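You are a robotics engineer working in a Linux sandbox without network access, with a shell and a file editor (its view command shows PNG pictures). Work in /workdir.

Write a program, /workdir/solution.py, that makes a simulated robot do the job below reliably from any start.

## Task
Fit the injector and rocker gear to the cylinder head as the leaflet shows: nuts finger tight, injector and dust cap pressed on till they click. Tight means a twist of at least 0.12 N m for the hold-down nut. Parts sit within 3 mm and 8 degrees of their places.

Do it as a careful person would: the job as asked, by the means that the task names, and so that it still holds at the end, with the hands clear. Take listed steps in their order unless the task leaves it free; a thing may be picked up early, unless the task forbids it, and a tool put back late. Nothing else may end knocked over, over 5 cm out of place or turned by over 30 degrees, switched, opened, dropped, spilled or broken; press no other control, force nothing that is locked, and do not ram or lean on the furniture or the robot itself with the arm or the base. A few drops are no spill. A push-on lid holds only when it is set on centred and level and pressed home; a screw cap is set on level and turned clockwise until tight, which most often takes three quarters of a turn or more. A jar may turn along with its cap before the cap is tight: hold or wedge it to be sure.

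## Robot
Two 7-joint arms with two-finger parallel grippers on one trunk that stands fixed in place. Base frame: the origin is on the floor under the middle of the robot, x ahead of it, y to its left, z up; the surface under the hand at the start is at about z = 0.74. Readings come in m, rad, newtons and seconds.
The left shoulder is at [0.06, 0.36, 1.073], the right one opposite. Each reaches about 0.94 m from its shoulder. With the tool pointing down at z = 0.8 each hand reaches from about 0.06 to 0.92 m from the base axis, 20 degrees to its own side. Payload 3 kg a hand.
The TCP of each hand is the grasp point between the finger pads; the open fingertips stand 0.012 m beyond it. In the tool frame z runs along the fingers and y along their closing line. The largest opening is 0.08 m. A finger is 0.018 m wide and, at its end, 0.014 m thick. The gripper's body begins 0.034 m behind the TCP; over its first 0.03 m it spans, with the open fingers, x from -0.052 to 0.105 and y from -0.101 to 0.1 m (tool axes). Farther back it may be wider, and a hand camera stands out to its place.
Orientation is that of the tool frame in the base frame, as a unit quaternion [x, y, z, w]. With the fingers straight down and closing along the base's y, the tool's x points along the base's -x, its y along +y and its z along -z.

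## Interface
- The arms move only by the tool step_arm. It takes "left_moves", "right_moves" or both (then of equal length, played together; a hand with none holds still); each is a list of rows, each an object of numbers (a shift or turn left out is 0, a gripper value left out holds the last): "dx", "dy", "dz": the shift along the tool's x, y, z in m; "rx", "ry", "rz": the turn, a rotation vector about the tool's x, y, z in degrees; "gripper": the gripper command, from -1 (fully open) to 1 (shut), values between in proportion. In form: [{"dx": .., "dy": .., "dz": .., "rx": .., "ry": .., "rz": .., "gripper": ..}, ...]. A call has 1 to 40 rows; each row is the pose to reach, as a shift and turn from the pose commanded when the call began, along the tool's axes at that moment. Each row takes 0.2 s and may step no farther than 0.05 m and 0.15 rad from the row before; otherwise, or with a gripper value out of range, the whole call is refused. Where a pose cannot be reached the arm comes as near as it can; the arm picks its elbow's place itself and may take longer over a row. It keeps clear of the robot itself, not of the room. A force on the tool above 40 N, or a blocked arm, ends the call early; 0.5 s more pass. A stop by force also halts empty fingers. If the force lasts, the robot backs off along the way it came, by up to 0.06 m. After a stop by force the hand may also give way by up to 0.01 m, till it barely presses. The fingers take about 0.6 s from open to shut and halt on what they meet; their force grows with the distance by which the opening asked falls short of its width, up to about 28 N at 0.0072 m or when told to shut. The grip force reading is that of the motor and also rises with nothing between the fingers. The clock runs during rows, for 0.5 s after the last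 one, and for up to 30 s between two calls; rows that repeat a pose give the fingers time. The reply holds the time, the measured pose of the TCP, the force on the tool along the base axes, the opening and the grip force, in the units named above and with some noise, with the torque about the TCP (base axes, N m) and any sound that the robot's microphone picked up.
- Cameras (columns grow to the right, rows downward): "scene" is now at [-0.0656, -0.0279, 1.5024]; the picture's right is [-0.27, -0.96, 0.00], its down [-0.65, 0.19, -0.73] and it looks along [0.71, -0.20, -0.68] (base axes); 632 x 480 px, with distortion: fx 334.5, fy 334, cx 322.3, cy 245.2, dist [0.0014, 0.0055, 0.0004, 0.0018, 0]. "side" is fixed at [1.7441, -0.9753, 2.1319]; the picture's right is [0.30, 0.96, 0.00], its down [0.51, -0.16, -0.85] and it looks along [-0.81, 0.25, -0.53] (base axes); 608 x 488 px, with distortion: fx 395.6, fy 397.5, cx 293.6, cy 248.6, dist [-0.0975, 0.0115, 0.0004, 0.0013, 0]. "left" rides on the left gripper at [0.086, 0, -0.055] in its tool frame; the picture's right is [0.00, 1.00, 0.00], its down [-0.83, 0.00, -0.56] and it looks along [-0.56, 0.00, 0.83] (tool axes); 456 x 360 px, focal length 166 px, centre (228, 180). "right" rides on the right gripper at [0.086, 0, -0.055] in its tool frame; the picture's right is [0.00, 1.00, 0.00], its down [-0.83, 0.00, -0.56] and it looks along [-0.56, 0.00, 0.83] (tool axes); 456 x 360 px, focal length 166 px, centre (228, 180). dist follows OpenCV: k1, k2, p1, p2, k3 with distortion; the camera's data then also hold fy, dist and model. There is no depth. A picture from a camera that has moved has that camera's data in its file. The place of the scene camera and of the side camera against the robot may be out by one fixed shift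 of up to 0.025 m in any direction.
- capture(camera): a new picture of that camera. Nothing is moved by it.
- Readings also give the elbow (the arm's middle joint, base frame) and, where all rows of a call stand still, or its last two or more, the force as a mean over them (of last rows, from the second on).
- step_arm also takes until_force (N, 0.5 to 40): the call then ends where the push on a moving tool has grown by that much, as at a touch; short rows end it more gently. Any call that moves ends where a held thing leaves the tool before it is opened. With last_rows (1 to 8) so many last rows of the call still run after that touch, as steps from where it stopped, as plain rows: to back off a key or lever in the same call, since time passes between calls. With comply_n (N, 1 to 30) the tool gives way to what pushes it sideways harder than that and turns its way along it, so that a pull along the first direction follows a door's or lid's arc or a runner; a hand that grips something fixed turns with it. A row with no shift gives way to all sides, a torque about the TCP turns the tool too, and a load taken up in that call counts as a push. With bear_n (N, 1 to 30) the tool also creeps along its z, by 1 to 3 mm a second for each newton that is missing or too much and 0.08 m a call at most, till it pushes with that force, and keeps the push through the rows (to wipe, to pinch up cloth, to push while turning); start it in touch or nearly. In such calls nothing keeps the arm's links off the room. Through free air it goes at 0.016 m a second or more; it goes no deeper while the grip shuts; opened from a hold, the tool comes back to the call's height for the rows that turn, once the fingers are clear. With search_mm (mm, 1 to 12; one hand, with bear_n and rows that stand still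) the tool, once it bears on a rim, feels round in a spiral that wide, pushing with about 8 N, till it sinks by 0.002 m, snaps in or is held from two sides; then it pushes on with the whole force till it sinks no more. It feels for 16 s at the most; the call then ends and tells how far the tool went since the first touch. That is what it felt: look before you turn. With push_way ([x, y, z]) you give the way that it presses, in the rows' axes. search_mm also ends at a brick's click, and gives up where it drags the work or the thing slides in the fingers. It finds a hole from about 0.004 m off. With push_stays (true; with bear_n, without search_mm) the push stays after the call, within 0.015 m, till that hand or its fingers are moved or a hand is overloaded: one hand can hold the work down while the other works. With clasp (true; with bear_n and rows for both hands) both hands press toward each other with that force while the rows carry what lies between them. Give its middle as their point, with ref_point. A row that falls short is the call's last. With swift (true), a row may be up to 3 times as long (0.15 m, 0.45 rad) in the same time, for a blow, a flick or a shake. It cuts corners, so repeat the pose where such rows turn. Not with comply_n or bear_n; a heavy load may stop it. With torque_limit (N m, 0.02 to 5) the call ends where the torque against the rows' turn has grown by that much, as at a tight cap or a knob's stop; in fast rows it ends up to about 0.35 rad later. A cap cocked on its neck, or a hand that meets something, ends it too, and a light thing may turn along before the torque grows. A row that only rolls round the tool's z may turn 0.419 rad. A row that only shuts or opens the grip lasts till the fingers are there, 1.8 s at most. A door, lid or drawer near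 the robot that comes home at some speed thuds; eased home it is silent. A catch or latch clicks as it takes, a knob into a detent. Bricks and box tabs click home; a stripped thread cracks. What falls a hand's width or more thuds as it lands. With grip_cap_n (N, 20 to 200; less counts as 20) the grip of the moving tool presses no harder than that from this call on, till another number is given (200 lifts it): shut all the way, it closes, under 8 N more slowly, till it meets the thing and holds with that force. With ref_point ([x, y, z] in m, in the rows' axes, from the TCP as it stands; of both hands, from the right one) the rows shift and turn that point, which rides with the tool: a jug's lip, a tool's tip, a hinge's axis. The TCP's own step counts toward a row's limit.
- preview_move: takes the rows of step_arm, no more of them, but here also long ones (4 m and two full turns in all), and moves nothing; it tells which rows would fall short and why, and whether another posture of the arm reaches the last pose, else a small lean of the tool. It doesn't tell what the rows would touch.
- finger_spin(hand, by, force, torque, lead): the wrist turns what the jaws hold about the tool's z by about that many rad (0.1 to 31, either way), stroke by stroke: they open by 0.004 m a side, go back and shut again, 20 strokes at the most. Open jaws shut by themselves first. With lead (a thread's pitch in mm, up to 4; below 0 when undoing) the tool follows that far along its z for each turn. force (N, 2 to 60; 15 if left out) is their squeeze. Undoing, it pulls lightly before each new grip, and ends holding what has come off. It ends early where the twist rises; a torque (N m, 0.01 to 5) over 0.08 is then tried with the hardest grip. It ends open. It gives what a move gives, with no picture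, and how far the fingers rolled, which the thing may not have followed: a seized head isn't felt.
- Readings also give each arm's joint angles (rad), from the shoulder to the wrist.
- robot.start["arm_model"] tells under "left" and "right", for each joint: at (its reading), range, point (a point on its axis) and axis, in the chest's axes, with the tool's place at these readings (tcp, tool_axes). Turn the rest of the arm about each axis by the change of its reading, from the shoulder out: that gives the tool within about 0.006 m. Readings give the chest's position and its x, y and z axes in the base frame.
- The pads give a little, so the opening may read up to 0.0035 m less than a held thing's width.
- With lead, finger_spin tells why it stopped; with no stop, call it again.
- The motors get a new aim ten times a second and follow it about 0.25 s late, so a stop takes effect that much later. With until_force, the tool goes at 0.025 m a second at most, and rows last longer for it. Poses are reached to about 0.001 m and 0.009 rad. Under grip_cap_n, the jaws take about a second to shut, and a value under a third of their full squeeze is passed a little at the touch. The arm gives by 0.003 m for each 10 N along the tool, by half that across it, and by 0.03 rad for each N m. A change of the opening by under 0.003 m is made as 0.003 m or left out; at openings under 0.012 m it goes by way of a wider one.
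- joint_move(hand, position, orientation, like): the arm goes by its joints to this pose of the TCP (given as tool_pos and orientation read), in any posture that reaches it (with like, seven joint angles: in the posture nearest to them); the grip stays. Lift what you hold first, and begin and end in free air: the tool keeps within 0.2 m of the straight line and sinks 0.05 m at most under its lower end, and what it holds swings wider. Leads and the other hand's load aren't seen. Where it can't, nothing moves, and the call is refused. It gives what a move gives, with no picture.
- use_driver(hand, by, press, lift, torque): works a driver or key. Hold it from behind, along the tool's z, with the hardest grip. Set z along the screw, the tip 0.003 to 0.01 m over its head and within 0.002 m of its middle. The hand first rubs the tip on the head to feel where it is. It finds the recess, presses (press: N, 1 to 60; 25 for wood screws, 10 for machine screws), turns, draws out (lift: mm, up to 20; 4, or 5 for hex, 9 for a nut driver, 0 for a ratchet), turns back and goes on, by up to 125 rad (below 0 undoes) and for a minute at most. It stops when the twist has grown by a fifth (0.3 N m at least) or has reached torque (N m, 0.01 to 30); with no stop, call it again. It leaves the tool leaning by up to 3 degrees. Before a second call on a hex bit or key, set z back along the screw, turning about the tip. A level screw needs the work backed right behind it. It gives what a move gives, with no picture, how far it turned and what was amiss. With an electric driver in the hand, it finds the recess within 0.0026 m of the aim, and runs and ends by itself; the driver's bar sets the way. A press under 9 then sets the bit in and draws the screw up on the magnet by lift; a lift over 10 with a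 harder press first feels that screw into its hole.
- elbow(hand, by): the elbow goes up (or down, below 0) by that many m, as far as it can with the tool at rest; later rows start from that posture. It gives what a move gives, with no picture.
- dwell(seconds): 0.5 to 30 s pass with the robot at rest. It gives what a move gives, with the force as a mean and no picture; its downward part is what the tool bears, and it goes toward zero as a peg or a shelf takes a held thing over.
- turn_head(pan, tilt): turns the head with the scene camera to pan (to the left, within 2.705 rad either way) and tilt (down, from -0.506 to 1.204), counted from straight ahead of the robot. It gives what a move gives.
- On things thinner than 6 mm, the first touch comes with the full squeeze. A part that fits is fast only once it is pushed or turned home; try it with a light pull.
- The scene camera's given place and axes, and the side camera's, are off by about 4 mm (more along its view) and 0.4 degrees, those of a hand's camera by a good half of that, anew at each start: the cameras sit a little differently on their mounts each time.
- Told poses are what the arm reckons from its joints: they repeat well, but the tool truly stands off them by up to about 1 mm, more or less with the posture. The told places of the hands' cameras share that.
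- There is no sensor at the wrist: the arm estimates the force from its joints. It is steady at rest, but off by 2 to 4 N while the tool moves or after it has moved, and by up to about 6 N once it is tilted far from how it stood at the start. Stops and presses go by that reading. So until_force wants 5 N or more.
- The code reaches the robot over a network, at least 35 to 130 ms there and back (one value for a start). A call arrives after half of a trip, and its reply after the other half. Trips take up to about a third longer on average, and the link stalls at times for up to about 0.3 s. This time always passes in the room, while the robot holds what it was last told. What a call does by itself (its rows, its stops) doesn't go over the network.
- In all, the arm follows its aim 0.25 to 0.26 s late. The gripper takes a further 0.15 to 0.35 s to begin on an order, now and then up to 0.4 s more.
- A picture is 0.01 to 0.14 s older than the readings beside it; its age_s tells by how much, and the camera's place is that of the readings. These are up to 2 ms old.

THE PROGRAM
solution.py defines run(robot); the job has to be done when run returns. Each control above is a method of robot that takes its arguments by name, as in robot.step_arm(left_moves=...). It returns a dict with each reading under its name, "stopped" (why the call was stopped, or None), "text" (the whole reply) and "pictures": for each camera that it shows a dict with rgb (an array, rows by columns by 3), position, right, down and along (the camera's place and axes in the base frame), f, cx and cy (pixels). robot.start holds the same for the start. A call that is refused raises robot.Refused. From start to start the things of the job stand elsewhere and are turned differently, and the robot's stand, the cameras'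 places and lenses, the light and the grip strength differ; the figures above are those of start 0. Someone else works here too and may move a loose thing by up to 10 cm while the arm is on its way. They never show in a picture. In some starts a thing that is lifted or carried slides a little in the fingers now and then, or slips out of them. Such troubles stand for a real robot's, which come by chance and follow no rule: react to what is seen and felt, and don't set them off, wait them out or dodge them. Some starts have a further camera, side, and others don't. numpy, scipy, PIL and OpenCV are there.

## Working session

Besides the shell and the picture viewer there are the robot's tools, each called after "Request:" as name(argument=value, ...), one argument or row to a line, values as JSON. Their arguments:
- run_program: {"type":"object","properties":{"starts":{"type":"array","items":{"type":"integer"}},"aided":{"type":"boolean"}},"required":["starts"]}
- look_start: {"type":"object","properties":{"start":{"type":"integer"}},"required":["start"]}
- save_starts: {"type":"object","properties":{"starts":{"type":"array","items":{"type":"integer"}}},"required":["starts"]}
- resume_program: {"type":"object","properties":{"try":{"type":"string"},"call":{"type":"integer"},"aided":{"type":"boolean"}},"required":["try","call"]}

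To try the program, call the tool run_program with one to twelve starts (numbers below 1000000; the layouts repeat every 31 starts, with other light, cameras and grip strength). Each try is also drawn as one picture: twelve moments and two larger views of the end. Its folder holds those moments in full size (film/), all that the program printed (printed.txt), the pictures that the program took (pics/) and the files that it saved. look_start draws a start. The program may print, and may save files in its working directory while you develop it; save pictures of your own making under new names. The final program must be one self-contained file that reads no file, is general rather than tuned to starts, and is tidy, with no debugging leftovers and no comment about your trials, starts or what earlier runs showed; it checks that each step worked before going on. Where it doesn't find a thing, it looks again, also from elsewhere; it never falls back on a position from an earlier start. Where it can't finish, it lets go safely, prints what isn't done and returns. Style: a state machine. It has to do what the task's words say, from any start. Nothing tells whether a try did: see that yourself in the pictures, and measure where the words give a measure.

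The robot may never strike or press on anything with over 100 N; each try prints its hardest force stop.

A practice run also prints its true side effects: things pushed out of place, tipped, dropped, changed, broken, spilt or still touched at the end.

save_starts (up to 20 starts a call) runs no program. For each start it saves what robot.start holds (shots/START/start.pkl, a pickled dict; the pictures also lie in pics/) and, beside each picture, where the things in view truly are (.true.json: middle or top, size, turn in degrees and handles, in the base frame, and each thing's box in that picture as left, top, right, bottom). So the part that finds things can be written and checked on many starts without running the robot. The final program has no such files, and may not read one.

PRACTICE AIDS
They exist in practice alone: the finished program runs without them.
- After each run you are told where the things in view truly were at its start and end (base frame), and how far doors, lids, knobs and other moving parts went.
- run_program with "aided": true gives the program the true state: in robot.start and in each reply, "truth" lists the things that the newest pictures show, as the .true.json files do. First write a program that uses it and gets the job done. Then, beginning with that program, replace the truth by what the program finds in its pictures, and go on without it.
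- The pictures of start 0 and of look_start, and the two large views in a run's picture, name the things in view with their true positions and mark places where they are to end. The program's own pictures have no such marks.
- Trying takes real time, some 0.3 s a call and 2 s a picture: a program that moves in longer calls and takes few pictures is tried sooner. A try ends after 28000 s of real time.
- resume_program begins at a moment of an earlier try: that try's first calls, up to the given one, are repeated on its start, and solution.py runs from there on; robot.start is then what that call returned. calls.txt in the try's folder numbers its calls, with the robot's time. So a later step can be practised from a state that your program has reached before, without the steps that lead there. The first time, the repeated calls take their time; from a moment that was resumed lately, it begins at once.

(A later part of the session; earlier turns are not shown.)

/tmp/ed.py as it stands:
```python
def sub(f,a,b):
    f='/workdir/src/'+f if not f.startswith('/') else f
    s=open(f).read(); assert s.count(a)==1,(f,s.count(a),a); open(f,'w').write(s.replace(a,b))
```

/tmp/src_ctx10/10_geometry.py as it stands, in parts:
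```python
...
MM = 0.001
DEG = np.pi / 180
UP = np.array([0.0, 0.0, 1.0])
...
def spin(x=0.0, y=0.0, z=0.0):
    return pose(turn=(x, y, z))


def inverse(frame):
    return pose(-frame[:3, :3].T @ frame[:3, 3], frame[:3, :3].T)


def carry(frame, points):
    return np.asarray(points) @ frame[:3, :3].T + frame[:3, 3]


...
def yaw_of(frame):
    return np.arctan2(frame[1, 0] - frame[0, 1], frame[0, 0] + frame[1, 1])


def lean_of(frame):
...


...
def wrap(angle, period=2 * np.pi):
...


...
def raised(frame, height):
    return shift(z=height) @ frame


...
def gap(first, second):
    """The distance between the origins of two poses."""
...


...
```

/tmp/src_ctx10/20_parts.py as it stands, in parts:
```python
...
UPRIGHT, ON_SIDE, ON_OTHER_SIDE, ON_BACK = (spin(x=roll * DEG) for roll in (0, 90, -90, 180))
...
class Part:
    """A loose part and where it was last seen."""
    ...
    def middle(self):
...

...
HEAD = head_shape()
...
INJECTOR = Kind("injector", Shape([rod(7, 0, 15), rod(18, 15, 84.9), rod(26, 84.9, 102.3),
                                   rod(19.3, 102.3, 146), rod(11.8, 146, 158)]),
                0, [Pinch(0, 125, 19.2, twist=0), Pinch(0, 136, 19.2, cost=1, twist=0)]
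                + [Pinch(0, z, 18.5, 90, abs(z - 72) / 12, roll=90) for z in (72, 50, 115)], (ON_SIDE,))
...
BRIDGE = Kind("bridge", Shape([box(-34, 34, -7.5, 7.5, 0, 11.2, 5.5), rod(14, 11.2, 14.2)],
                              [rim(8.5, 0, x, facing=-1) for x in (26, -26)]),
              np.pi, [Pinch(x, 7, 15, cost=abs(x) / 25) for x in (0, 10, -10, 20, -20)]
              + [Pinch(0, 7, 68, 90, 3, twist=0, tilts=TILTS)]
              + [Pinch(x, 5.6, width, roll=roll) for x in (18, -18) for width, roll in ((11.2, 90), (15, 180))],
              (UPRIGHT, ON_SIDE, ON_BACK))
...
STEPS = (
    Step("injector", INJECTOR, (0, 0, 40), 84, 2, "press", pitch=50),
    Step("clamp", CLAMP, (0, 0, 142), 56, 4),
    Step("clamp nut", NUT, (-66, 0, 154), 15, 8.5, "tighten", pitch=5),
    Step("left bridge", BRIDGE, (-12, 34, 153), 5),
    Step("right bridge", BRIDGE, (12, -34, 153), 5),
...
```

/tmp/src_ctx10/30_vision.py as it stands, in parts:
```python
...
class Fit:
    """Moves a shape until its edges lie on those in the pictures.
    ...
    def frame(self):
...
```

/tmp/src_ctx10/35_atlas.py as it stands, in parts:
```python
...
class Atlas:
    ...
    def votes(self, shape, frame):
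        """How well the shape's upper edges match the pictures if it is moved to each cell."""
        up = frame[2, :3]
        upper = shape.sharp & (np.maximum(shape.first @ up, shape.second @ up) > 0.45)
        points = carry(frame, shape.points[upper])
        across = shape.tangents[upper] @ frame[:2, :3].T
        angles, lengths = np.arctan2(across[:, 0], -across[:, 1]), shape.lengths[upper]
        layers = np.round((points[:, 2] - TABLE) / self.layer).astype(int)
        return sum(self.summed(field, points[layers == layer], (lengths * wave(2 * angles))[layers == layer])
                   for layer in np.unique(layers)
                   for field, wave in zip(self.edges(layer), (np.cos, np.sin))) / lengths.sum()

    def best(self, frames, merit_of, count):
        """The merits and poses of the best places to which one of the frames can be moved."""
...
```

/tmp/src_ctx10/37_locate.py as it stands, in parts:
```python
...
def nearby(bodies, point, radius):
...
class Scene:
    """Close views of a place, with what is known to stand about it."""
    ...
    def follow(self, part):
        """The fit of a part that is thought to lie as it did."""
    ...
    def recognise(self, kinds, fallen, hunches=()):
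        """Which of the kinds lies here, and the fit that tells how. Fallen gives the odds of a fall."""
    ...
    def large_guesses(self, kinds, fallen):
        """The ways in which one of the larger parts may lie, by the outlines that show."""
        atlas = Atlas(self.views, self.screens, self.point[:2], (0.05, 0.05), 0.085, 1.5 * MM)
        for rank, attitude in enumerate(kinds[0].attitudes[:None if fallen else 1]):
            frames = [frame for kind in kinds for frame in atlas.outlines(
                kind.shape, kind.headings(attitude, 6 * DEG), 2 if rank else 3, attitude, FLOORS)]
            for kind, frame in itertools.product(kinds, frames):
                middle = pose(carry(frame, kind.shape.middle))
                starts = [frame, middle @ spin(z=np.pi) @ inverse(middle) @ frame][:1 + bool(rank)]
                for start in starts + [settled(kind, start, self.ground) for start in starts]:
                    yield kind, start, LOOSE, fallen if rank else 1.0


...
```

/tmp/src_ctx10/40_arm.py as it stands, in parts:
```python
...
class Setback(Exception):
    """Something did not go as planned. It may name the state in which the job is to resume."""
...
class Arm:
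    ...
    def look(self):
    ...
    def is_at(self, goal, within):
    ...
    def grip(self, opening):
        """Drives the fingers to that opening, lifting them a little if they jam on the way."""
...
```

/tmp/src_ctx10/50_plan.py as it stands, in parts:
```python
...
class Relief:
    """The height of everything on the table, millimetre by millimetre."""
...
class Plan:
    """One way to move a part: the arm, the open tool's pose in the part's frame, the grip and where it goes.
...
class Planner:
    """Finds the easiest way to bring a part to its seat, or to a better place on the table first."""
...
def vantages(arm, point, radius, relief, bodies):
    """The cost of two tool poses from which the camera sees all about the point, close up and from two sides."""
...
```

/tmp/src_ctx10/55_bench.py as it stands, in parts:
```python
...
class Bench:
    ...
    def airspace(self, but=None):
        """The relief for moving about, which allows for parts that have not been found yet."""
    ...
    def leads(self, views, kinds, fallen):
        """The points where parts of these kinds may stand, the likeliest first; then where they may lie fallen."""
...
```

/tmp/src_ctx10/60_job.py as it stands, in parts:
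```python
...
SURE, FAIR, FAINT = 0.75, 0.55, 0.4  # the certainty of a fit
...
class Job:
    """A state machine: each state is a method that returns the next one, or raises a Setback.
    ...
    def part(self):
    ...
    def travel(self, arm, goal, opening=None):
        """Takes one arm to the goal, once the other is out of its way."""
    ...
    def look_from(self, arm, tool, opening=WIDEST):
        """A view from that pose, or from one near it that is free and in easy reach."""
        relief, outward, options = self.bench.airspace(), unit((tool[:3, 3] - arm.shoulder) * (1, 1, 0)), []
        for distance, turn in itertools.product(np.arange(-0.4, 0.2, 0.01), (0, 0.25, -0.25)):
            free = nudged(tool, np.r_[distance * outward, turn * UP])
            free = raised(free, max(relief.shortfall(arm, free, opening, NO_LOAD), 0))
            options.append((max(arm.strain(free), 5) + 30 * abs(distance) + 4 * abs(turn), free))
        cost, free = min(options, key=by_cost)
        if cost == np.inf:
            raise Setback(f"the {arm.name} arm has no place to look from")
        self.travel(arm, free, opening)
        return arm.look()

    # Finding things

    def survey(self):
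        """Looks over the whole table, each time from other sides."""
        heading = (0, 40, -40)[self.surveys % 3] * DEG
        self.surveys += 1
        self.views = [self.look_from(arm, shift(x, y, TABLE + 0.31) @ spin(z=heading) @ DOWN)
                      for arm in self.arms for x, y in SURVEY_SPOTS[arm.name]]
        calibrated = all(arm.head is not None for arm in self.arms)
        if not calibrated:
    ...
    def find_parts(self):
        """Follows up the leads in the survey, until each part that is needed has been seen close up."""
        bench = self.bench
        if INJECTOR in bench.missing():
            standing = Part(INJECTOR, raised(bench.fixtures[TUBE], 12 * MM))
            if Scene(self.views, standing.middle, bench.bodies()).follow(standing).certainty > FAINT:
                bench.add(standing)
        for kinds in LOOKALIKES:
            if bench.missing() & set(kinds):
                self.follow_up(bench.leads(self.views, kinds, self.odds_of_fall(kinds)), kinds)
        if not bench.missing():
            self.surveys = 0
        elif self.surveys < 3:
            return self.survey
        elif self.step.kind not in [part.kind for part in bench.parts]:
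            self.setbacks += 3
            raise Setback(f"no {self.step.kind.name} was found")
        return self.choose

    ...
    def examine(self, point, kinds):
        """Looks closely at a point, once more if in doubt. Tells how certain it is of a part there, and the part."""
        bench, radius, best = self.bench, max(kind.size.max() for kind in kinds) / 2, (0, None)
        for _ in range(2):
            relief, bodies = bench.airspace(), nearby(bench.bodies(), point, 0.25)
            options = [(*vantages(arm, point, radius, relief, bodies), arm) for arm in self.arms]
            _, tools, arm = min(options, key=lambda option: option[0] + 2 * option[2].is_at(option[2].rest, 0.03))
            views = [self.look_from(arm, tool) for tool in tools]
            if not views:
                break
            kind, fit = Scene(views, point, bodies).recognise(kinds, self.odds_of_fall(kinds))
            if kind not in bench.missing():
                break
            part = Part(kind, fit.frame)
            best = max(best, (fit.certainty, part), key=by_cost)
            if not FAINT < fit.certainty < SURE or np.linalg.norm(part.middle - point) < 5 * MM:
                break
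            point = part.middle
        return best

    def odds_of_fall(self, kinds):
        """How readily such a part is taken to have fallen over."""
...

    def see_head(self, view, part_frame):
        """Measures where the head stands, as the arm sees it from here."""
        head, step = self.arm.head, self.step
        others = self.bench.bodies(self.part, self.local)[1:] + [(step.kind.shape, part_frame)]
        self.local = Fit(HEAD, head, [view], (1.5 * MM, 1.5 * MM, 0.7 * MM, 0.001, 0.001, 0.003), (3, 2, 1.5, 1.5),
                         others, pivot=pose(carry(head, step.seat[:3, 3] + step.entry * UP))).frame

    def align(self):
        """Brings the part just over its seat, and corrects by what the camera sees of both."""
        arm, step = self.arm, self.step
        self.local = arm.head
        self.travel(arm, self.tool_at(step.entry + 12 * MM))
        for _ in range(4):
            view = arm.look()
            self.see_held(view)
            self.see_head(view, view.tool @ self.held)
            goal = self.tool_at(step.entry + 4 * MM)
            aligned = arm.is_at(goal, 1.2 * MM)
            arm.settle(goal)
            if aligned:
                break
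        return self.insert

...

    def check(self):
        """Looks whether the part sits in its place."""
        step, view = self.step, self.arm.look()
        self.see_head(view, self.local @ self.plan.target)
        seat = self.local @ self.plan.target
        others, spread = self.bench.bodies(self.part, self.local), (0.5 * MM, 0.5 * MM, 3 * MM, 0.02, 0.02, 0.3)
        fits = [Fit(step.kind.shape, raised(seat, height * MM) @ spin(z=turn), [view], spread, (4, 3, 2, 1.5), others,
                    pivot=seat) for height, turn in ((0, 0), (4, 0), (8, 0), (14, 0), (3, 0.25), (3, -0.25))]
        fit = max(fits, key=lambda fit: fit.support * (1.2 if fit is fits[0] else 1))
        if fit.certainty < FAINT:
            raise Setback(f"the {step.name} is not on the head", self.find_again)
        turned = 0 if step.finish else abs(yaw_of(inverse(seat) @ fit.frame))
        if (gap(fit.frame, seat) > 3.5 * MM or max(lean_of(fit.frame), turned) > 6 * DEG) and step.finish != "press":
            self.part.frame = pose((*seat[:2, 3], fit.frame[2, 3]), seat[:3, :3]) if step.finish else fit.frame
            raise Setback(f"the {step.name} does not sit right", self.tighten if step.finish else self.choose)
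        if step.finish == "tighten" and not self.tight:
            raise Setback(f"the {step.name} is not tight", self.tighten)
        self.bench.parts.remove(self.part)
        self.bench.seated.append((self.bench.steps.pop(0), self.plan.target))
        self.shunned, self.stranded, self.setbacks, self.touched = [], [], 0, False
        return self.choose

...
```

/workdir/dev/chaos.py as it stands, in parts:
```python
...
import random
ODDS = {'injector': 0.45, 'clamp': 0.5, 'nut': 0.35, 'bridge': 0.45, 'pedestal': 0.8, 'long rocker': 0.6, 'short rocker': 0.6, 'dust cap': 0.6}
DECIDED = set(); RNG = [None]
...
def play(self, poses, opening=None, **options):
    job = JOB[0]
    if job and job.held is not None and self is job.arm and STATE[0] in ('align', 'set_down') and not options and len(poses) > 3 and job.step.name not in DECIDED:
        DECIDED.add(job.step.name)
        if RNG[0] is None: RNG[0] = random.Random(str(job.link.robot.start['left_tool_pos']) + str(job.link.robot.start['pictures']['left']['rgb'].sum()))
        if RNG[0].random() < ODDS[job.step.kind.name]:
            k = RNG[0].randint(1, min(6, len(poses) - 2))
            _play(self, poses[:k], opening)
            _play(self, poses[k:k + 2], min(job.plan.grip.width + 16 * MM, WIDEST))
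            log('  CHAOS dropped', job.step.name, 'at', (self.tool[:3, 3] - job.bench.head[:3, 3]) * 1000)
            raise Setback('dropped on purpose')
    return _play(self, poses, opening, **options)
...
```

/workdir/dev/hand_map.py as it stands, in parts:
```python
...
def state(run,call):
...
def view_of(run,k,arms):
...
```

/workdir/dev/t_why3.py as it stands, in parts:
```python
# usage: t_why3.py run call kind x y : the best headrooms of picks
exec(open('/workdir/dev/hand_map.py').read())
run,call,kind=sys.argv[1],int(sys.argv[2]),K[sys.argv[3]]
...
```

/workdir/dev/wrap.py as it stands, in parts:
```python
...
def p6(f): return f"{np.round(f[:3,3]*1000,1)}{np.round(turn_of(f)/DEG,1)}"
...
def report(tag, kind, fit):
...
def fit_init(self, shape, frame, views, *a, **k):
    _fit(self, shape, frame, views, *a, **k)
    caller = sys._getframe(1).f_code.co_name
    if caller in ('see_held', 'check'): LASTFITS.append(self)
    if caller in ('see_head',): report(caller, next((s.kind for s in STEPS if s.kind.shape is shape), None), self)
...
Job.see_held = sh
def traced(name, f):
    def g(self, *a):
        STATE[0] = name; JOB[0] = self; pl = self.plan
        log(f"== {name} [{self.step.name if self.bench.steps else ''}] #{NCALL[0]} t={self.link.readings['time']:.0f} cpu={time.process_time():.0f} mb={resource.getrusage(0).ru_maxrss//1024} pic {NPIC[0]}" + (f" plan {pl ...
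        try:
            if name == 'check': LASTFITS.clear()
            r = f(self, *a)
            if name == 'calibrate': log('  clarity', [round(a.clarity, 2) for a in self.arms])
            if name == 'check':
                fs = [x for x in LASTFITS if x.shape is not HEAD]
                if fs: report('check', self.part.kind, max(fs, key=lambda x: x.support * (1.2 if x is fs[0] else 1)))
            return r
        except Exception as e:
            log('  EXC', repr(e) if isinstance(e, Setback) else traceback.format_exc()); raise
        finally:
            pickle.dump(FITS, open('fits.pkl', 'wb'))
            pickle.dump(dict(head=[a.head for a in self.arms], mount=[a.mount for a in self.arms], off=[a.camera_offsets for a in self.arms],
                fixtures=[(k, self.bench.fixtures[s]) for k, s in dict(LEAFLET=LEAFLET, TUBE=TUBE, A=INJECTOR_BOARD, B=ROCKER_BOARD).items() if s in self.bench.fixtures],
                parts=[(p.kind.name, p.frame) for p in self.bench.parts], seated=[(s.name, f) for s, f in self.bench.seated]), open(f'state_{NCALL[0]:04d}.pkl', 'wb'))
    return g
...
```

```bash
cd /workdir && python3 - <<'E'
exec(open('/tmp/ed.py').read())
sub('35_atlas.py','''        upper = shape.sharp & (np.maximum(shape.first @ up, shape.second @ up) > 0.45)
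''','''        one, other = shape.first @ up, shape.second @ up
        upper = np.where(shape.sharp, np.maximum(one, other) > 0.45, one * other < -1e-4)
''')
sub('35_atlas.py','''How well the shape's upper edges match''','''How well the shape's upper edges and round flanks match''')
sub('60_job.py','''            if Scene(self.views, standing.middle, bench.bodies()).follow(standing).certainty > FAINT:
''','''            fit = Scene(self.views, standing.middle, bench.bodies()).follow(standing)
            if fit.certainty > (FAIR if self.touched else FAINT):
''')
sub('60_job.py','''        return arm.look()

    # Finding things
''','''        return arm.look()

    def close_views(self, point, radius, bodies, arms):
        """Views of all about the point from two sides, by the arm that is best placed for them."""
        relief, bodies = self.bench.airspace(), nearby(bodies, point, 0.25)
        options = [(*vantages(arm, point, radius, relief, bodies), arm) for arm in arms]
        _, tools, arm = min(options, key=lambda option: option[0] + 2 * option[2].is_at(option[2].rest, 0.03))
        return [self.look_from(arm, tool) for tool in tools]

    # Finding things
''')
sub('60_job.py','''            relief, bodies = bench.airspace(), nearby(bench.bodies(), point, 0.25)
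            options = [(*vantages(arm, point, radius, relief, bodies), arm) for arm in self.arms]
            _, tools, arm = min(options, key=lambda option: option[0] + 2 * option[2].is_at(option[2].rest, 0.03))
            views = [self.look_from(arm, tool) for tool in tools]
            if not views:
                break
            kind, fit = Scene(views, point, bodies).recognise(kinds, self.odds_of_fall(kinds))
''','''            views = self.close_views(point, radius, bench.bodies(), self.arms)
            if not views:
                break
            kind, fit = Scene(views, point, bench.bodies()).recognise(kinds, self.odds_of_fall(kinds))
''')
sub('60_job.py','''    def see_head(self, view, part_frame):''','''    def see_head(self, views, part_frame):''')
sub('60_job.py','''Fit(HEAD, head, [view], (1.5 * MM''','''Fit(HEAD, head, views, (1.5 * MM''')
sub('60_job.py','''self.see_head(view, view.tool @ self.held)''','''self.see_head([view], view.tool @ self.held)''')
old=open('/workdir/src/60_job.py').read()
a=old.index('    def check(self):'); b=old.index('        if step.finish == "tighten" and not self.tight:')
new='''    def see_seated(self, views):
        """The fit of the part on its seat or somewhat above it; the seat is the fit's pivot."""
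        self.see_head(views, self.local @ self.plan.target)
        seat = self.local @ self.plan.target
        others, spread = self.bench.bodies(self.part, self.local), (0.5 * MM, 0.5 * MM, 3 * MM, 0.02, 0.02, 0.3)
        fits = [Fit(self.part.kind.shape, raised(seat, height * MM) @ spin(z=turn), views, spread, (4, 3, 2, 1.5),
                    others, seat) for height, turn in ((0, 0), (4, 0), (8, 0), (14, 0), (3, 0.25), (3, -0.25))]
        return max(fits, key=lambda fit: fit.support * (1.2 if fit is fits[0] else 1))

    def sits_right(self, fit):
        turned = 0 if self.step.finish else abs(yaw_of(fit.motion))
        is_home = gap(fit.frame, fit.pivot) < 3.5 * MM and max(lean_of(fit.frame), turned) < 6 * DEG
        return fit.certainty > FAINT and (is_home or self.step.finish == "press")

    def check(self):
        """Looks whether the part sits in its place; if it seems not to, once more from other sides."""
        arm, step = self.arm, self.step
        fit = self.see_seated([arm.look()])
        if not self.sits_right(fit):
            above, opening = arm.aim, arm.opening
            top = carry(fit.pivot, step.kind.shape.middle + step.kind.size * UP / 2)
            views = self.close_views(top, step.kind.size.max() / 2, self.bench.bodies(self.part), [arm])
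            self.travel(arm, above, opening)
            if views:
                fit = max(fit, self.see_seated(views), key=lambda fit: (self.sits_right(fit), fit.certainty))
        if fit.certainty <= FAINT:
            raise Setback(f"the {step.name} is not on the head", self.find_again)
        if not self.sits_right(fit):
            self.part.frame = raised(fit.pivot, fit.motion[2, 3]) if step.finish else fit.frame
            raise Setback(f"the {step.name} does not sit right", self.tighten if step.finish else self.choose)
'''
open('/workdir/src/60_job.py','w').write(old[:a]+new+old[b:])
E
sed -n 1,95p src/10_geometry.py; awk 'length>120' src/*.py
```

```text
# ---------------------------------------------------------------- rigid motions

MM = 0.001
DEG = np.pi / 180
UP = np.array([0.0, 0.0, 1.0])


def pose(position=(0, 0, 0), turn=(0, 0, 0)):
    """A 4 x 4 pose from a position and a rotation vector or matrix."""
    result = np.eye(4)
    result[:3, :3] = turn if np.ndim(turn) == 2 else cv2.Rodrigues(np.array(turn, float))[0]
    result[:3, 3] = position
    return result


def shift(x=0.0, y=0.0, z=0.0):
    return pose((x, y, z))


def spin(x=0.0, y=0.0, z=0.0):
    return pose(turn=(x, y, z))


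def inverse(frame):
    return pose(-frame[:3, :3].T @ frame[:3, 3], frame[:3, :3].T)


def carry(frame, points):
    return np.asarray(points) @ frame[:3, :3].T + frame[:3, 3]


def turn_of(frame):
    return Rotation.from_matrix(frame[:3, :3]).as_rotvec()


def yaw_of(frame):
    return np.arctan2(frame[1, 0] - frame[0, 1], frame[0, 0] + frame[1, 1])


def lean_of(frame):
    return np.arccos(np.clip(frame[2, 2], -1, 1))


def nudged(frame, step):
    """The frame shifted by step[:3] and turned about its own origin by step[3:], in outer axes."""
    return pose(frame[:3, 3] + step[:3], spin(*step[3:6])[:3, :3] @ frame[:3, :3])


def swing(start, end):
    """The shortest rotation vector that takes one unit vector to another."""
    axis = np.cross(start, end)
    size = np.linalg.norm(axis)
    if size < 1e-9:
        return np.zeros(3) if np.dot(start, end) > 0 else np.array([np.pi, 0, 0])
    return axis / size * np.arctan2(size, np.dot(start, end))


def wrap(angle, period=2 * np.pi):
    return (angle + period / 2) % period - period / 2


def unit(vectors):
    return vectors / np.maximum(np.linalg.norm(vectors, axis=-1, keepdims=True), 1e-12)


def raised(frame, height):
    return shift(z=height) @ frame


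def withdrawn(tool, distance):
    """The tool drawn back as steeply as what lies between its fingers allows."""
    return shift(*distance * unit(UP - tool[:3, 1] * tool[2, 1])) @ tool


def gap(first, second):
    """The distance between the origins of two poses."""
    return np.linalg.norm(first[:3, 3] - second[:3, 3])


def angle_between(first, second):
    return np.linalg.norm(turn_of(inverse(first) @ second))


def is_near(first, second, distance, angle):
    return gap(first, second) < distance and angle_between(first, second) < angle


def by_cost(option):
    return option[0]


# ---------------------------------------------------------------- shapes

ALONG_Y = spin(x=np.pi / 2)
```

```bash
cd /workdir && python3 - <<'E'
exec(open('/tmp/ed.py').read())
sub('60_job.py','abs(yaw_of(fit.motion))','abs(yaw_of(inverse(fit.pivot) @ fit.frame))')
sub('60_job.py','raised(fit.pivot, fit.motion[2, 3]) if','raised(fit.pivot, (fit.frame - fit.pivot)[2, 3]) if')
sub('/workdir/dev/wrap.py',"""    if caller in ('see_held', 'check'): LASTFITS.append(self)""","""    if caller in ('see_held',): LASTFITS.append(self)""")
sub('/workdir/dev/wrap.py',"""            if name == 'check': LASTFITS.clear()
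""","")
sub('/workdir/dev/wrap.py',"""            if name == 'check':
                fs = [x for x in LASTFITS if x.shape is not HEAD]
                if fs: report('check', self.part.kind, max(fs, key=lambda x: x.support * (1.2 if x is fs[0] else 1)))
""","")
sub('/workdir/dev/wrap.py',"""def traced(name, f):""","""_ss = Job.see_seated
def ss(self, views):
    fit = _ss(self, views); report(f'check cert {fit.certainty:.2f} right {self.sits_right(fit)} off {p6(inverse(fit.pivot) @ fit.frame)}', self.part.kind, fit); return fit
Job.see_seated = ss
def traced(name, f):""")
E
cat > /tmp/t_inj.py <<'E'
exec(open('/workdir/dev/hand_map.py').read())
run='030_start224'
b,arms=state(run,186); b.parts=[p for p in b.parts if p.kind is not INJECTOR]
views=[view_of(run,k,arms) for k in range(55,65)]
print([np.round(p*1000) for p in b.leads(views,(INJECTOR,),0.9)])
for k,pt in ((65,(597.5,224.4,753)),(69,(660,157,761)),(71,(672,184,761)),(87,(632,169,753)),(89,(652,192,753))):
    v=[view_of(run,j,arms) for j in (k,k+1)]
    kind,fit=Scene(v,np.array(pt)*MM,b.bodies()).recognise((INJECTOR,),0.9)
    print(k, kind and (fit.certainty, carry(fit.frame,INJECTOR.shape.middle)*1000, fit.frame[:3,2]))
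    if kind and fit.certainty>0.7: good=fit
part=Part(INJECTOR,good.frame); b.parts.append(part)
for a in arms:
    t=time.time(); pl=Planner([a],part,STEPS[0],Relief(b.bodies(part))).best(66)
    print(a.name, pl and (pl.cost,pl.grip.pitch/DEG,pl.to_seat,pl.grip.pinch.frame[2,3],p6(pl.target)),time.time()-t)
run='030_start226'
b,arms=state(run,332)
class J(Job):
    def __init__(s): pass
j=J(); j.bench=b; part=min((p for p in b.parts if p.kind is BRIDGE),key=lambda p:-p.middle[2]); seat=STEPS[4].seat
j.plan=Plan(part,arms[1],None,0,None,0,seat,True); j.local=arms[1].head
for ks in ([78],[79,80],[79],[80],[81,82]):
    fit=j.see_seated([view_of(run,k,arms) for k in ks]); print(ks,fit.certainty,p6(inverse(fit.pivot)@fit.frame),j.sits_right(fit))
top=carry(fit.pivot,BRIDGE.shape.middle+BRIDGE.size*UP/2)
for st in STEPS:
    b.seated=[(s,s.seat) for s in STEPS[:STEPS.index(st)]]; b.parts=[Part(st.kind,b.head@st.seat)]; b.steps=[]
    top=carry(b.head@st.seat,st.kind.shape.middle+st.kind.size*UP/2)
    print(st.name,[(round(c,1),len(t)) for c,t in (vantages(a,top,st.kind.size.max()/2,b.airspace(),nearby(b.bodies(b.parts[0]),top,0.25)) for a in arms)])
E
python3 /tmp/t_inj.py
```

```text
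[array([628., 189., 761.]), array([608., 202., 761.]), array([648., 177., 761.]), array([575., 224., 761.])]
65 (np.float64(0.7744357017433827), array([628.3 , 191.61, 759.99]), array([-0.87,  0.48,  0.02]))
69 (np.float64(0.45997076897257555), array([632.36, 190.62, 758.64]), array([ 0.89, -0.46, -0.06]))
71 (np.float64(0.6807139624719519), array([628.66, 190.59, 760.53]), array([-0.87,  0.5 ,  0.  ]))
87 (np.float64(0.7223828791088173), array([628.07, 191.75, 760.29]), array([-0.86,  0.51, -0.01]))
89 (np.float64(0.7733329969742088), array([628.59, 190.7 , 760.53]), array([-0.86,  0.5 , -0.01]))
left (np.float64(38.67247787269701), np.float64(-45.0), True, np.float64(0.125), '[ 0.  0. 40.][  0.   0. -60.]') 3.876669406890869
right (np.float64(20.76174139783268), np.float64(-45.0), True, np.float64(0.125), '[ 0.  0. 40.][ 0.  0. 75.]') 0.6070661544799805
[78] 0.6356678261728395 [-0.1  0.6  3.5][ -0.6  -1.3 -15.7] False
[79, 80] 0.8048967969505932 [0.5 0.2 0.5][-0.2 -0.1 -0. ] True
[79] 0.8096119165714959 [0.6 0.2 0.5][-0.1  0.2 -0.7] True
[80] 0.8116136583478013 [0.3 0.2 0.7][-0.2 -0.   0.2] True
[81, 82] 0.8494973027218194 [0.7 0.3 0.5][0.8 0.6 0.4] True
injector [(np.float64(1.4), 2), (np.float64(0.7), 2)]
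clamp [(np.float64(1.5), 2), (np.float64(0.7), 2)]
clamp nut [(np.float64(1.3), 2), (np.float64(0.7), 2)]
left bridge [(np.float64(1.3), 2), (np.float64(0.9), 2)]
right bridge [(np.float64(2.3), 2), (np.float64(0.7), 2)]
pedestal [(np.float64(2.5), 2), (np.float64(1.0), 2)]
long rocker [(np.float64(1.4), 2), (np.float64(1.0), 2)]
short rocker [(np.float64(2.7), 2), (np.float64(1.0), 2)]
left rocker nut [(np.float64(2.0), 2), (np.float64(0.6), 2)]
right rocker nut [(np.float64(1.8), 2), (np.float64(0.1), 2)]
dust cap [(np.float64(1.0), 2), (np.float64(0.0), 2)]
```

```bash
cd /workdir && python3 - <<'E'
exec(open('/tmp/ed.py').read())
sub('37_locate.py',"""                starts = [frame, middle @ spin(z=np.pi) @ inverse(middle) @ frame][:1 + bool(rank)]
""","""                starts = [frame] + [middle @ spin(z=np.pi) @ inverse(middle) @ frame] * (attitude is not UPRIGHT)
""")
sub('/workdir/dev/chaos.py',"k = RNG[0].randint(1, min(6, len(poses) - 2))","k = RNG[0].randint(1, min(3 if job.step.kind is INJECTOR else 6, len(poses) - 2))")
sub('/workdir/dev/chaos.py',"'injector': 0.45, 'clamp': 0.5","'injector': 0.6, 'clamp': 0.5")
E
python3 /tmp/t_inj.py | head -6; head -30 dev/t_rec.py; ./build.sh dev/wrap.py dev/chaos.py
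```

```text
[array([628., 189., 761.]), array([608., 202., 761.]), array([648., 177., 761.]), array([575., 224., 761.])]
65 (np.float64(0.7744357017433827), array([628.3 , 191.61, 759.99]), array([-0.87,  0.48,  0.02]))
69 (np.float64(0.760472889727243), array([628.58, 191.63, 759.66]), array([-0.87,  0.49,  0.02]))
71 (np.float64(0.6807139624719519), array([628.66, 190.59, 760.53]), array([-0.87,  0.5 ,  0.  ]))
87 (np.float64(0.7223828791088173), array([628.07, 191.75, 760.29]), array([-0.86,  0.51, -0.01]))
89 (np.float64(0.7733329969742088), array([628.59, 190.7 , 760.53]), array([-0.86,  0.5 , -0.01]))
# usage: t_rec.py SHARE runprefix... : replays the logged recognitions (all doubtful ones, a share of the good ones)
exec(open('/workdir/dev/hand_map.py').read())
import re,random
random.seed(1); share=float(sys.argv[1])
TN={'injector':'new injector','clamp':'injector clamp','nut':'hold-down nut','bridge':'valve bridge','pedestal':'rocker pedestal','long rocker':'long rocker arm','short rocker':'short rocker arm','dust cap':'dust cap'}
n=0;good=0;t0=time.time()
for f in sorted(sum((glob.glob(f'/workdir/runs/{p}*/log.txt') for p in sys.argv[2:]),[])):
    run=f.split('/')[-2]; call=0; F=pickle.load(open(f'/workdir/runs/{run}/fits.pkl','rb')); cnt=0
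    for l in open(f):
        if l.startswith('=='): call=int(re.search(r'#(\d+)',l).group(1))
        m=re.search(r'clarity \[(.*)\]',l)
        if m: cl=[float(x) for x in re.findall(r'0\.\d+',m.group(1))]
        m=re.search(r'recognise ([a-z ]+) v\[(\d+), (\d+)\] sup ([\d.]+).*lean (\d+) err \[(.*)\] true tilt (\d+)',l)
        if not m: continue
        kind=K[m.group(1)]; nums=[int(m.group(2)),int(m.group(3))]; err=np.array([float(x) for x in m.group(6).split()]); e=np.linalg.norm(err)
        was=e<3 and (abs(int(m.group(5))-int(m.group(7)))<20 or kind is CLAMP)
        if was and float(m.group(4))>0.4 and random.random()>share: continue
        if e>100:
            cnt+=1
            if cnt>4: continue
        frame=[x for x in F if x[1]==nums][0][2]; mid=carry(frame,kind.shape.middle)
        b,arms=state(run,call)
        for a,c in zip(arms,cl): a.clarity=c
        views=[view_of(run,k,arms) for k in nums]
        point=(mid-err*MM if e<70 else mid)+np.array([random.gauss(0,2*MM),random.gauss(0,2*MM),0])
        b.parts=[p for p in b.parts if np.linalg.norm(p.middle-point)>0.02 and (p.kind is not kind or np.linalg.norm(p.middle-point)>0.07)]
        k2,fit=Scene(views,point,nearby(b.bodies(),point,0.25)).recognise(lookalikes(kind), 0.9 if kind.is_small or b.steps[0].kind is kind and call>150 else 0)
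        txt='nothing'; ok=e>70
        if k2:
            c=carry(fit.frame,k2.shape.middle); T=[t for t in views[-1].d['truth'] if t['name']==TN[k2.name]]
2256 solution.py
```

Request:
run_program(
  starts=[224,226,229,230,231,232,233,234],
  aided=true,
)

```text
start 224: the program ran to its end; ended at 1751 s after 834 calls; force stops 0; side effects: none; picture: runs/031_start224/film.png
truly, at the start (base frame, m): injector clamp middle [0.594, 0.046, 0.754], turned -56.0 degrees; valve bridge middle [0.636, -0.288, 0.755], turned 172.0 degrees; long rocker arm middle [0.429, -0.351, 0.754], turned -173.0 degrees; valve bridge middle [0.893, -0.403, 0.747], turned 154.0 degrees; short rocker arm middle [0.46, -0.122, 0.755], turned -49.0 degrees; rocker pedestal middle [0.816, -0.168, 0.761], turned 61.0 degrees; new injector middle [0.7, 0.179, 0.831], turned -94.0 degrees; dust cap middle [0.705, 0.275, 0.748], turned 132.0 degrees; hold-down nut middle [0.432, 0.231, 0.747], turned 16.0 degrees; hold-down nut middle [0.491, -0.015, 0.747], turned 13.0 degrees; hold-down nut middle [0.729, 0.123, 0.754], turned 34.0 degrees; head kit board middle [0.646, 0.127, 0.788], turned -94.0 degrees; head kit board middle [0.645, -0.375, 0.749], turned -90.0 degrees
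truly, at the end (base frame, m): injector clamp middle [0.609, -0.109, 0.888], turned -91.0 degrees; valve bridge middle [0.652, -0.144, 0.9], turned -90.0 degrees; long rocker arm middle [0.429, -0.351, 0.754], turned -173.0 degrees; valve bridge middle [0.628, -0.076, 0.9], turned 89.0 degrees; short rocker arm middle [0.46, -0.122, 0.755], turned -49.0 degrees; rocker pedestal middle [0.785, -0.026, 0.757], turned -83.0 degrees; new injector middle [0.64, -0.11, 0.859], turned -121.0 degrees; dust cap middle [0.705, 0.275, 0.748], turned 132.0 degrees; hold-down nut middle [0.574, -0.11, 0.9], turned 16.0 degrees; hold-down nut middle [0.509, -0.017, 0.747], turned 3.0 degrees; hold-down nut middle [0.729, 0.123, 0.754], turned 34.0 degrees
Setback: dropped on purpose.
Setback: dropped on purpose.
Setback: the fingers met something on their way to the bridge.
Setback: dropped on purpose.
Setback: the right arm did not get there (stopped in row 2 (right hand): the held thing left the tool; the commanded pose is now the measured one).
Setback: the bridge is not in the fingers.
Setback: the pedestal is not in the fingers.
Setback: dropped on purpose.
Setback: no pedestal can be gripped where it lies.
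Setback: no pedestal can be gripped where it lies.
Setback: no pedestal can be gripped where it lies.
Not done: pedestal, long rocker, short rocker, left rocker nut, right rocker nut, dust cap

start 226: the program ran to its end; ended at 2733 s after 1206 calls; force stops 0; side effects: none; picture: runs/031_start226/film.png
truly, at the start (base frame, m): injector clamp middle [0.677, 0.092, 0.754], turned 58.0 degrees; valve bridge middle [0.47, -0.22, 0.747], turned -151.0 degrees; long rocker arm middle [0.648, -0.54, 0.754], turned 87.0 degrees; valve bridge middle [0.81, -0.215, 0.747], turned 145.0 degrees; short rocker arm middle [0.728, -0.414, 0.763], turned 6.0 degrees; rocker pedestal middle [0.479, -0.373, 0.761], turned -77.0 degrees; new injector middle [0.69, 0.195, 0.831], turned -90.0 degrees; dust cap middle [0.71, 0.296, 0.748], turned -137.0 degrees; hold-down nut middle [0.773, 0.145, 0.747], turned -126.0 degrees; hold-down nut middle [0.711, 0.25, 0.75], turned -9.0 degrees; hold-down nut middle [0.387, 0.0, 0.747], turned 92.0 degrees; head kit board middle [0.64, 0.14, 0.788], turned -90.0 degrees; leaflet middle [0.925, 0.136, 0.873], turned -92.0 degrees; head kit board middle [0.645, -0.375, 0.749], turned -90.0 degrees
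truly, at the end (base frame, m): injector clamp middle [0.609, -0.109, 0.888], turned -90.0 degrees; valve bridge middle [0.652, -0.144, 0.9], turned -90.0 degrees; long rocker arm middle [0.689, -0.075, 0.915], turned -90.0 degrees; valve bridge middle [0.628, -0.075, 0.9], turned 90.0 degrees; short rocker arm middle [0.702, -0.143, 0.915], turned -90.0 degrees; rocker pedestal middle [0.716, -0.109, 0.883], turned -90.0 degrees; new injector middle [0.64, -0.11, 0.859], turned 46.0 degrees; dust cap middle [0.64, -0.11, 0.934], turned -40.0 degrees; hold-down nut middle [0.716, -0.076, 0.93], turned 134.0 degrees; hold-down nut middle [0.716, -0.144, 0.93], turned -50.0 degrees; hold-down nut middle [0.574, -0.11, 0.9], turned 12.0 degrees
Setback: dropped on purpose.
Setback: dropped on purpose.
Setback: dropped on purpose.
Setback: dropped on purpose.
Setback: dropped on purpose.
Setback: the dust cap is not in the fingers.

start 229: the program ran to its end; ended at 1106 s after 556 calls; force stops 4, the hardest at 40 N; side effects: ch injector is still touched; picture: runs/031_start229/film.png
truly, at the start (base frame, m): injector clamp middle [0.594, 0.202, 0.746], turned -8.0 degrees; valve bridge middle [0.65, -0.383, 0.754], turned 95.0 degrees; long rocker arm middle [0.858, -0.342, 0.76], turned 49.0 degrees; valve bridge middle [0.805, -0.464, 0.755], turned -108.0 degrees; short rocker arm middle [0.553, -0.417, 0.755], turned -167.0 degrees; rocker pedestal middle [0.696, -0.491, 0.769], turned 82.0 degrees; new injector middle [0.69, 0.079, 0.831], turned -94.0 degrees; dust cap middle [0.458, -0.103, 0.748], turned -102.0 degrees; hold-down nut middle [0.593, -0.06, 0.754], turned 27.0 degrees; hold-down nut middle [0.486, -0.173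, 0.747], turned -19.0 degrees; hold-down nut middle [0.739, 0.126, 0.751], turned -49.0 degrees; head kit board middle [0.636, 0.028, 0.788], turned -94.0 degrees
truly, at the end (base frame, m): injector clamp middle [0.596, 0.227, 0.746], turned -14.0 degrees; valve bridge middle [0.65, -0.383, 0.754], turned 95.0 degrees; long rocker arm middle [0.858, -0.342, 0.76], turned 49.0 degrees; valve bridge middle [0.805, -0.464, 0.755], turned -108.0 degrees; short rocker arm middle [0.553, -0.417, 0.755], turned -167.0 degrees; rocker pedestal middle [0.696, -0.491, 0.769], turned 82.0 degrees; new injector middle [0.558, -0.16, 0.968], turned 177.0 degrees; dust cap middle [0.458, -0.103, 0.748], turned -102.0 degrees; hold-down nut middle [0.554, 0.005, 0.754], turned 26.0 degrees; hold-down nut middle [0.486, -0.173, 0.747], turned -19.0 degrees; head kit board middle [0.622, 0.073, 0.788], turned -99.0 degrees; leaflet middle [0.931, 0.057, 0.873], turned -95.0 degrees
Setback: dropped on purpose.
Setback: the injector is not in the fingers.
Setback: the injector did not click.
Setback: the injector did not click.
Setback: the injector did not click.
Setback: the left arm did not get there (stopped in row 2 (left hand): the force on the tool passed its limit at 40 N (the readings are from after the stop); the commanded pose is now the measured one).
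Setback: the injector did not click.
Setback: the injector did not click.
Setback: the injector did not click.
Setback: the left arm did not get there (stopped in row 2 (left hand): the force on the tool passed its limit at 40 N (the readings are from after the stop); the commanded pose is now the measured one).
Setback: the injector did not click.
Setback: the left arm did not get there (stopped in row 2 (left hand): the force on the tool passed its limit at 40 N (the readings are from after the stop); the commanded pose is now the measured one).
Setback: the injector did not click.
Setback: the left arm did not get there (stopped in row 3 (left hand): the force on the tool passed its limit at 40 N (the readings are from after the stop); the commanded pose is now the measured one).
Setback: the left arm did not get there (it fell short).
Setback: the left arm did not get there (it fell short).
Not done: injector, clamp, clamp nut, left bridge, right bridge, pedestal, long rocker, short rocker, left rocker nut, right rocker nut, dust cap

start 230: the program ran to its end; ended at 795 s after 443 calls; force stops 8, the hardest at 43 N; side effects: ch injector is still touched; picture: runs/031_start230/film.png
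truly, at the start (base frame, m): injector clamp middle [0.473, 0.179, 0.746], turned 108.0 degrees; valve bridge middle [0.586, -0.572, 0.755], turned -81.0 degrees; long rocker arm middle [0.665, -0.366, 0.762], turned -79.0 degrees; valve bridge middle [0.637, -0.673, 0.747], turned 32.0 degrees; short rocker arm middle [0.821, -0.452, 0.755], turned 169.0 degrees; rocker pedestal middle [0.52, -0.451, 0.769], turned 118.0 degrees; new injector middle [0.687, 0.085, 0.831], turned -90.0 degrees; dust cap middle [0.784, -0.07, 0.748], turned -104.0 degrees; hold-down nut middle [0.499, -0.083, 0.747], turned -179.0 degrees; hold-down nut middle [0.507, -0.163, 0.747], turned -124.0 degrees; hold-down nut middle [0.776, 0.033, 0.747], turned 140.0 degrees; head kit board middle [0.626, -0.472, 0.749], turned -89.0 degrees; head kit board middle [0.637, 0.03, 0.788], turned -90.0 degrees
truly, at the end (base frame, m): injector clamp middle [0.473, 0.179, 0.746], turned 108.0 degrees; valve bridge middle [0.586, -0.572, 0.755], turned -81.0 degrees; long rocker arm middle [0.665, -0.366, 0.762], turned -79.0 degrees; valve bridge middle [0.637, -0.673, 0.747], turned 32.0 degrees; short rocker arm middle [0.821, -0.452, 0.755], turned 169.0 degrees; rocker pedestal middle [0.538, -0.439, 0.769], turned 91.0 degrees; new injector middle [0.44, -0.767, 0.856], turned 62.0 degrees; dust cap middle [0.784, -0.07, 0.748], turned -104.0 degrees; hold-down nut middle [0.499, -0.083, 0.747], turned -179.0 degrees; hold-down nut middle [0.507, -0.163, 0.747], turned -124.0 degrees; hold-down nut middle [0.776, 0.033, 0.747], turned 140.0 degrees; head kit board middle [0.626, -0.472, 0.749], turned -89.0 degrees
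Setback: dropped on purpose.
Setback: the injector does not lie as it did.
Setback: the injector did not click.
Setback: the injector did not click.
Setback: the injector did not click.
Setback: the injector did not click.
Setback: the injector did not click.
Setback: the injector did not click.
Setback: the injector did not click.
Setback: the injector did not click.
Setback: the injector did not click.
Setback: the injector did not click.
Setback: the injector did not click.
Setback: the right arm did not get there (stopped in row 10 (right hand): the force on the tool passed its limit at 40 N (the readings are from after the stop); the commanded pose is now the measured one).
Setback: the right arm did not get there (stopped in row 6 (right hand): the force on the tool passed its limit at 43 N (the readings are from after the stop); the commanded pose is now the measured one).
Setback: the right arm did not get there (stopped in row 6 (right hand): the force on the tool passed its limit at 42 N (the readings are from after the stop); the commanded pose is now the measured one).
Not done: injector, clamp, clamp nut, left bridge, right bridge, pedestal, long rocker, short rocker, left rocker nut, right rocker nut, dust cap

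start 231: the program ran to its end; ended at 2283 s after 1067 calls; force stops 0; side effects: none; picture: runs/031_start231/film.png
truly, at the start (base frame, m): injector clamp middle [0.397, -0.146, 0.746], turned 144.0 degrees; valve bridge middle [0.421, -0.541, 0.747], turned 177.0 degrees; long rocker arm middle [0.84, -0.435, 0.754], turned 55.0 degrees; valve bridge middle [0.885, -0.575, 0.747], turned -11.0 degrees; short rocker arm middle [0.478, -0.335, 0.755], turned 166.0 degrees; rocker pedestal middle [0.55, -0.715, 0.767], turned 41.0 degrees; new injector middle [0.697, -0.004, 0.831], turned -89.0 degrees; dust cap middle [0.686, -0.173, 0.749], turned 2.0 degrees; hold-down nut middle [0.516, -0.106, 0.747], turned -112.0 degrees; hold-down nut middle [0.485, -0.437, 0.747], turned 89.0 degrees
truly, at the end (base frame, m): injector clamp middle [0.609, -0.31, 0.888], turned -90.0 degrees; valve bridge middle [0.627, -0.276, 0.9], turned 89.0 degrees; long rocker arm middle [0.689, -0.276, 0.915], turned -90.0 degrees; valve bridge middle [0.652, -0.344, 0.9], turned -90.0 degrees; short rocker arm middle [0.701, -0.344, 0.915], turned -90.0 degrees; rocker pedestal middle [0.716, -0.309, 0.883], turned 90.0 degrees; new injector middle [0.64, -0.31, 0.859], turned -120.0 degrees; dust cap middle [0.64, -0.31, 0.934], turned 22.0 degrees; hold-down nut middle [0.716, -0.276, 0.93], turned 133.0 degrees; hold-down nut middle [0.716, -0.344, 0.93], turned -52.0 degrees; hold-down nut middle [0.574, -0.31, 0.9], turned 73.0 degrees
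Setback: dropped on purpose.
Setback: the right arm did not get there (stopped in row 3 (right hand): the held thing left the tool; the commanded pose is now the measured one).
Setback: dropped on purpose.
Setback: dropped on purpose.
Setback: the right arm did not get there (stopped in row 3 (right hand): the held thing left the tool; the commanded pose is now the measured one).
Setback: dropped on purpose.
Setback: dropped on purpose.

start 232: the program ran to its end; ended at 2703 s after 1266 calls; force stops 2, the hardest at 54 N; side effects: none; picture: runs/031_start232/film.png
truly, at the start (base frame, m): injector clamp middle [0.77, 0.173, 0.754], turned 74.0 degrees; valve bridge middle [0.604, -0.508, 0.747], turned 45.0 degrees; long rocker arm middle [0.708, -0.228, 0.762], turned -109.0 degrees; valve bridge middle [0.718, -0.336, 0.755], turned 29.0 degrees; short rocker arm middle [0.546, -0.233, 0.755], turned 166.0 degrees; rocker pedestal middle [0.91, -0.328, 0.761], turned 145.0 degrees; new injector middle [0.811, 0.237, 0.831], turned -99.0 degrees; dust cap middle [0.557, 0.151, 0.748], turned -165.0 degrees; hold-down nut middle [0.728, 0.105, 0.754], turned -109.0 degrees; hold-down nut middle [0.562, -0.081, 0.747], turned -145.0 degrees; hold-down nut middle [0.554, 0.211, 0.747], turned 62.0 degrees; head kit board middle [0.667, -0.317, 0.749], turned -88.0 degrees; head kit board middle [0.753, 0.19, 0.788], turned -99.0 degrees
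truly, at the end (base frame, m): injector clamp middle [0.659, -0.06, 0.888], turned -90.0 degrees; valve bridge middle [0.702, -0.094, 0.9], turned 90.0 degrees; long rocker arm middle [0.739, -0.026, 0.915], turned -90.0 degrees; valve bridge middle [0.677, -0.026, 0.9], turned -90.0 degrees; short rocker arm middle [0.751, -0.093, 0.915], turned -90.0 degrees; rocker pedestal middle [0.766, -0.059, 0.883], turned -90.0 degrees; new injector middle [0.69, -0.06, 0.859], turned 15.0 degrees; dust cap middle [0.647, 0.009, 0.85], turned -172.0 degrees; hold-down nut middle [0.766, -0.026, 0.93], turned -43.0 degrees; hold-down nut middle [0.766, -0.094, 0.93], turned -108.0 degrees; hold-down nut middle [0.624, -0.06, 0.9], turned 135.0 degrees
Setback: dropped on purpose.
Setback: the injector does not lie as it did.
Setback: the injector is not in the fingers.
Setback: the nut does not lie as it did.
Setback: dropped on purpose.
Setback: dropped on purpose.
Setback: dropped on purpose.
Setback: the long rocker is not in the fingers.
Setback: dropped on purpose.
Setback: dropped on purpose.
Setback: no dust cap was found.
Setback: no dust cap was found.
Setback: no dust cap was found.
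Not done: dust cap

start 233: the program ran to its end; ended at 1399 s after 683 calls; force stops 0; side effects: none; picture: runs/031_start233/film.png
truly, at the start (base frame, m): injector clamp middle [0.691, 0.198, 0.754], turned -149.0 degrees; valve bridge middle [0.652, -0.372, 0.755], turned -43.0 degrees; long rocker arm middle [0.588, -0.197, 0.762], turned -148.0 degrees; valve bridge middle [0.803, -0.443, 0.747], turned -40.0 degrees; short rocker arm middle [0.888, -0.244, 0.755], turned -153.0 degrees; rocker pedestal middle [0.385, -0.197, 0.761], turned -39.0 degrees; new injector middle [0.705, 0.312, 0.831], turned -83.0 degrees; dust cap middle [0.477, 0.063, 0.748], turned 70.0 degrees; hold-down nut middle [0.418, 0.138, 0.747], turned 115.0 degrees; hold-down nut middle [0.583, 0.314, 0.754], turned 19.0 degrees; hold-down nut middle [0.491, 0.157, 0.747], turned -83.0 degrees; head kit board middle [0.603, -0.266, 0.749], turned -90.0 degrees; head kit board middle [0.662, 0.251, 0.788], turned -83.0 degrees
truly, at the end (base frame, m): injector clamp middle [0.681, 0.116, 0.755], turned 169.0 degrees; valve bridge middle [0.652, -0.372, 0.755], turned -43.0 degrees; long rocker arm middle [0.588, -0.197, 0.762], turned -148.0 degrees; valve bridge middle [0.803, -0.443, 0.747], turned -40.0 degrees; short rocker arm middle [0.888, -0.244, 0.755], turned -153.0 degrees; rocker pedestal middle [0.385, -0.197, 0.761], turned -39.0 degrees; new injector middle [0.64, -0.01, 0.859], turned -105.0 degrees; dust cap middle [0.477, 0.063, 0.748], turned 70.0 degrees; hold-down nut middle [0.418, 0.138, 0.747], turned 115.0 degrees; hold-down nut middle [0.583, 0.314, 0.754], turned 19.0 degrees; hold-down nut middle [0.491, 0.157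, 0.747], turned -83.0 degrees
Setback: dropped on purpose.
Setback: the clamp does not lie as it did.
Setback: no clamp can be gripped where it lies.
Setback: no clamp can be gripped where it lies.
Setback: no clamp can be gripped where it lies.
Not done: clamp, clamp nut, left bridge, right bridge, pedestal, long rocker, short rocker, left rocker nut, right rocker nut, dust cap

start 234: the program ran to its end; ended at 2206 s after 1109 calls; force stops 0; side effects: none; picture: runs/031_start234/film.png
truly, at the start (base frame, m): injector clamp middle [0.562, -0.008, 0.75], turned -17.0 degrees; valve bridge middle [0.737, -0.565, 0.755], turned 35.0 degrees; long rocker arm middle [0.437, -0.617, 0.754], turned -60.0 degrees; valve bridge middle [0.694, -0.723, 0.755], turned -15.0 degrees; short rocker arm middle [0.833, -0.478, 0.755], turned 151.0 degrees; rocker pedestal middle [0.778, -0.77, 0.767], turned 83.0 degrees; new injector middle [0.726, -0.03, 0.831], turned -87.0 degrees; dust cap middle [0.707, -0.097, 0.755], turned 85.0 degrees; hold-down nut middle [0.731, -0.203, 0.749], turned -4.0 degrees; hold-down nut middle [0.443, -0.224, 0.747], turned 57.0 degrees; hold-down nut middle [0.806, -0.047, 0.747], turned 65.0 degrees
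truly, at the end (base frame, m): injector clamp middle [0.659, -0.36, 0.888], turned -90.0 degrees; valve bridge middle [0.677, -0.326, 0.9], turned -90.0 degrees; long rocker arm middle [0.739, -0.325, 0.915], turned -91.0 degrees; valve bridge middle [0.702, -0.394, 0.9], turned -90.0 degrees; short rocker arm middle [0.751, -0.394, 0.915], turned -90.0 degrees; rocker pedestal middle [0.766, -0.359, 0.883], turned 90.0 degrees; new injector middle [0.69, -0.36, 0.859], turned -134.0 degrees; dust cap middle [0.69, -0.36, 0.934], turned 33.0 degrees; hold-down nut middle [0.766, -0.394, 0.93], turned 70.0 degrees; hold-down nut middle [0.624, -0.36, 0.9], turned 10.0 degrees; hold-down nut middle [0.766, -0.326, 0.93], turned 75.0 degrees
Setback: dropped on purpose.
Setback: the right arm did not get there (stopped in row 3 (right hand): the held thing left the tool; the commanded pose is now the measured one).
Setback: dropped on purpose.
Setback: the right arm did not get there (stopped in row 4 (right hand): the held thing left the tool; the commanded pose is now the measured one).
Setback: dropped on purpose.
Setback: dropped on purpose.
Setback: dropped on purpose.
Setback: the nut does not lie as it did.
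Setback: the dust cap does not lie as it did.
Setback: dropped on purpose.
```

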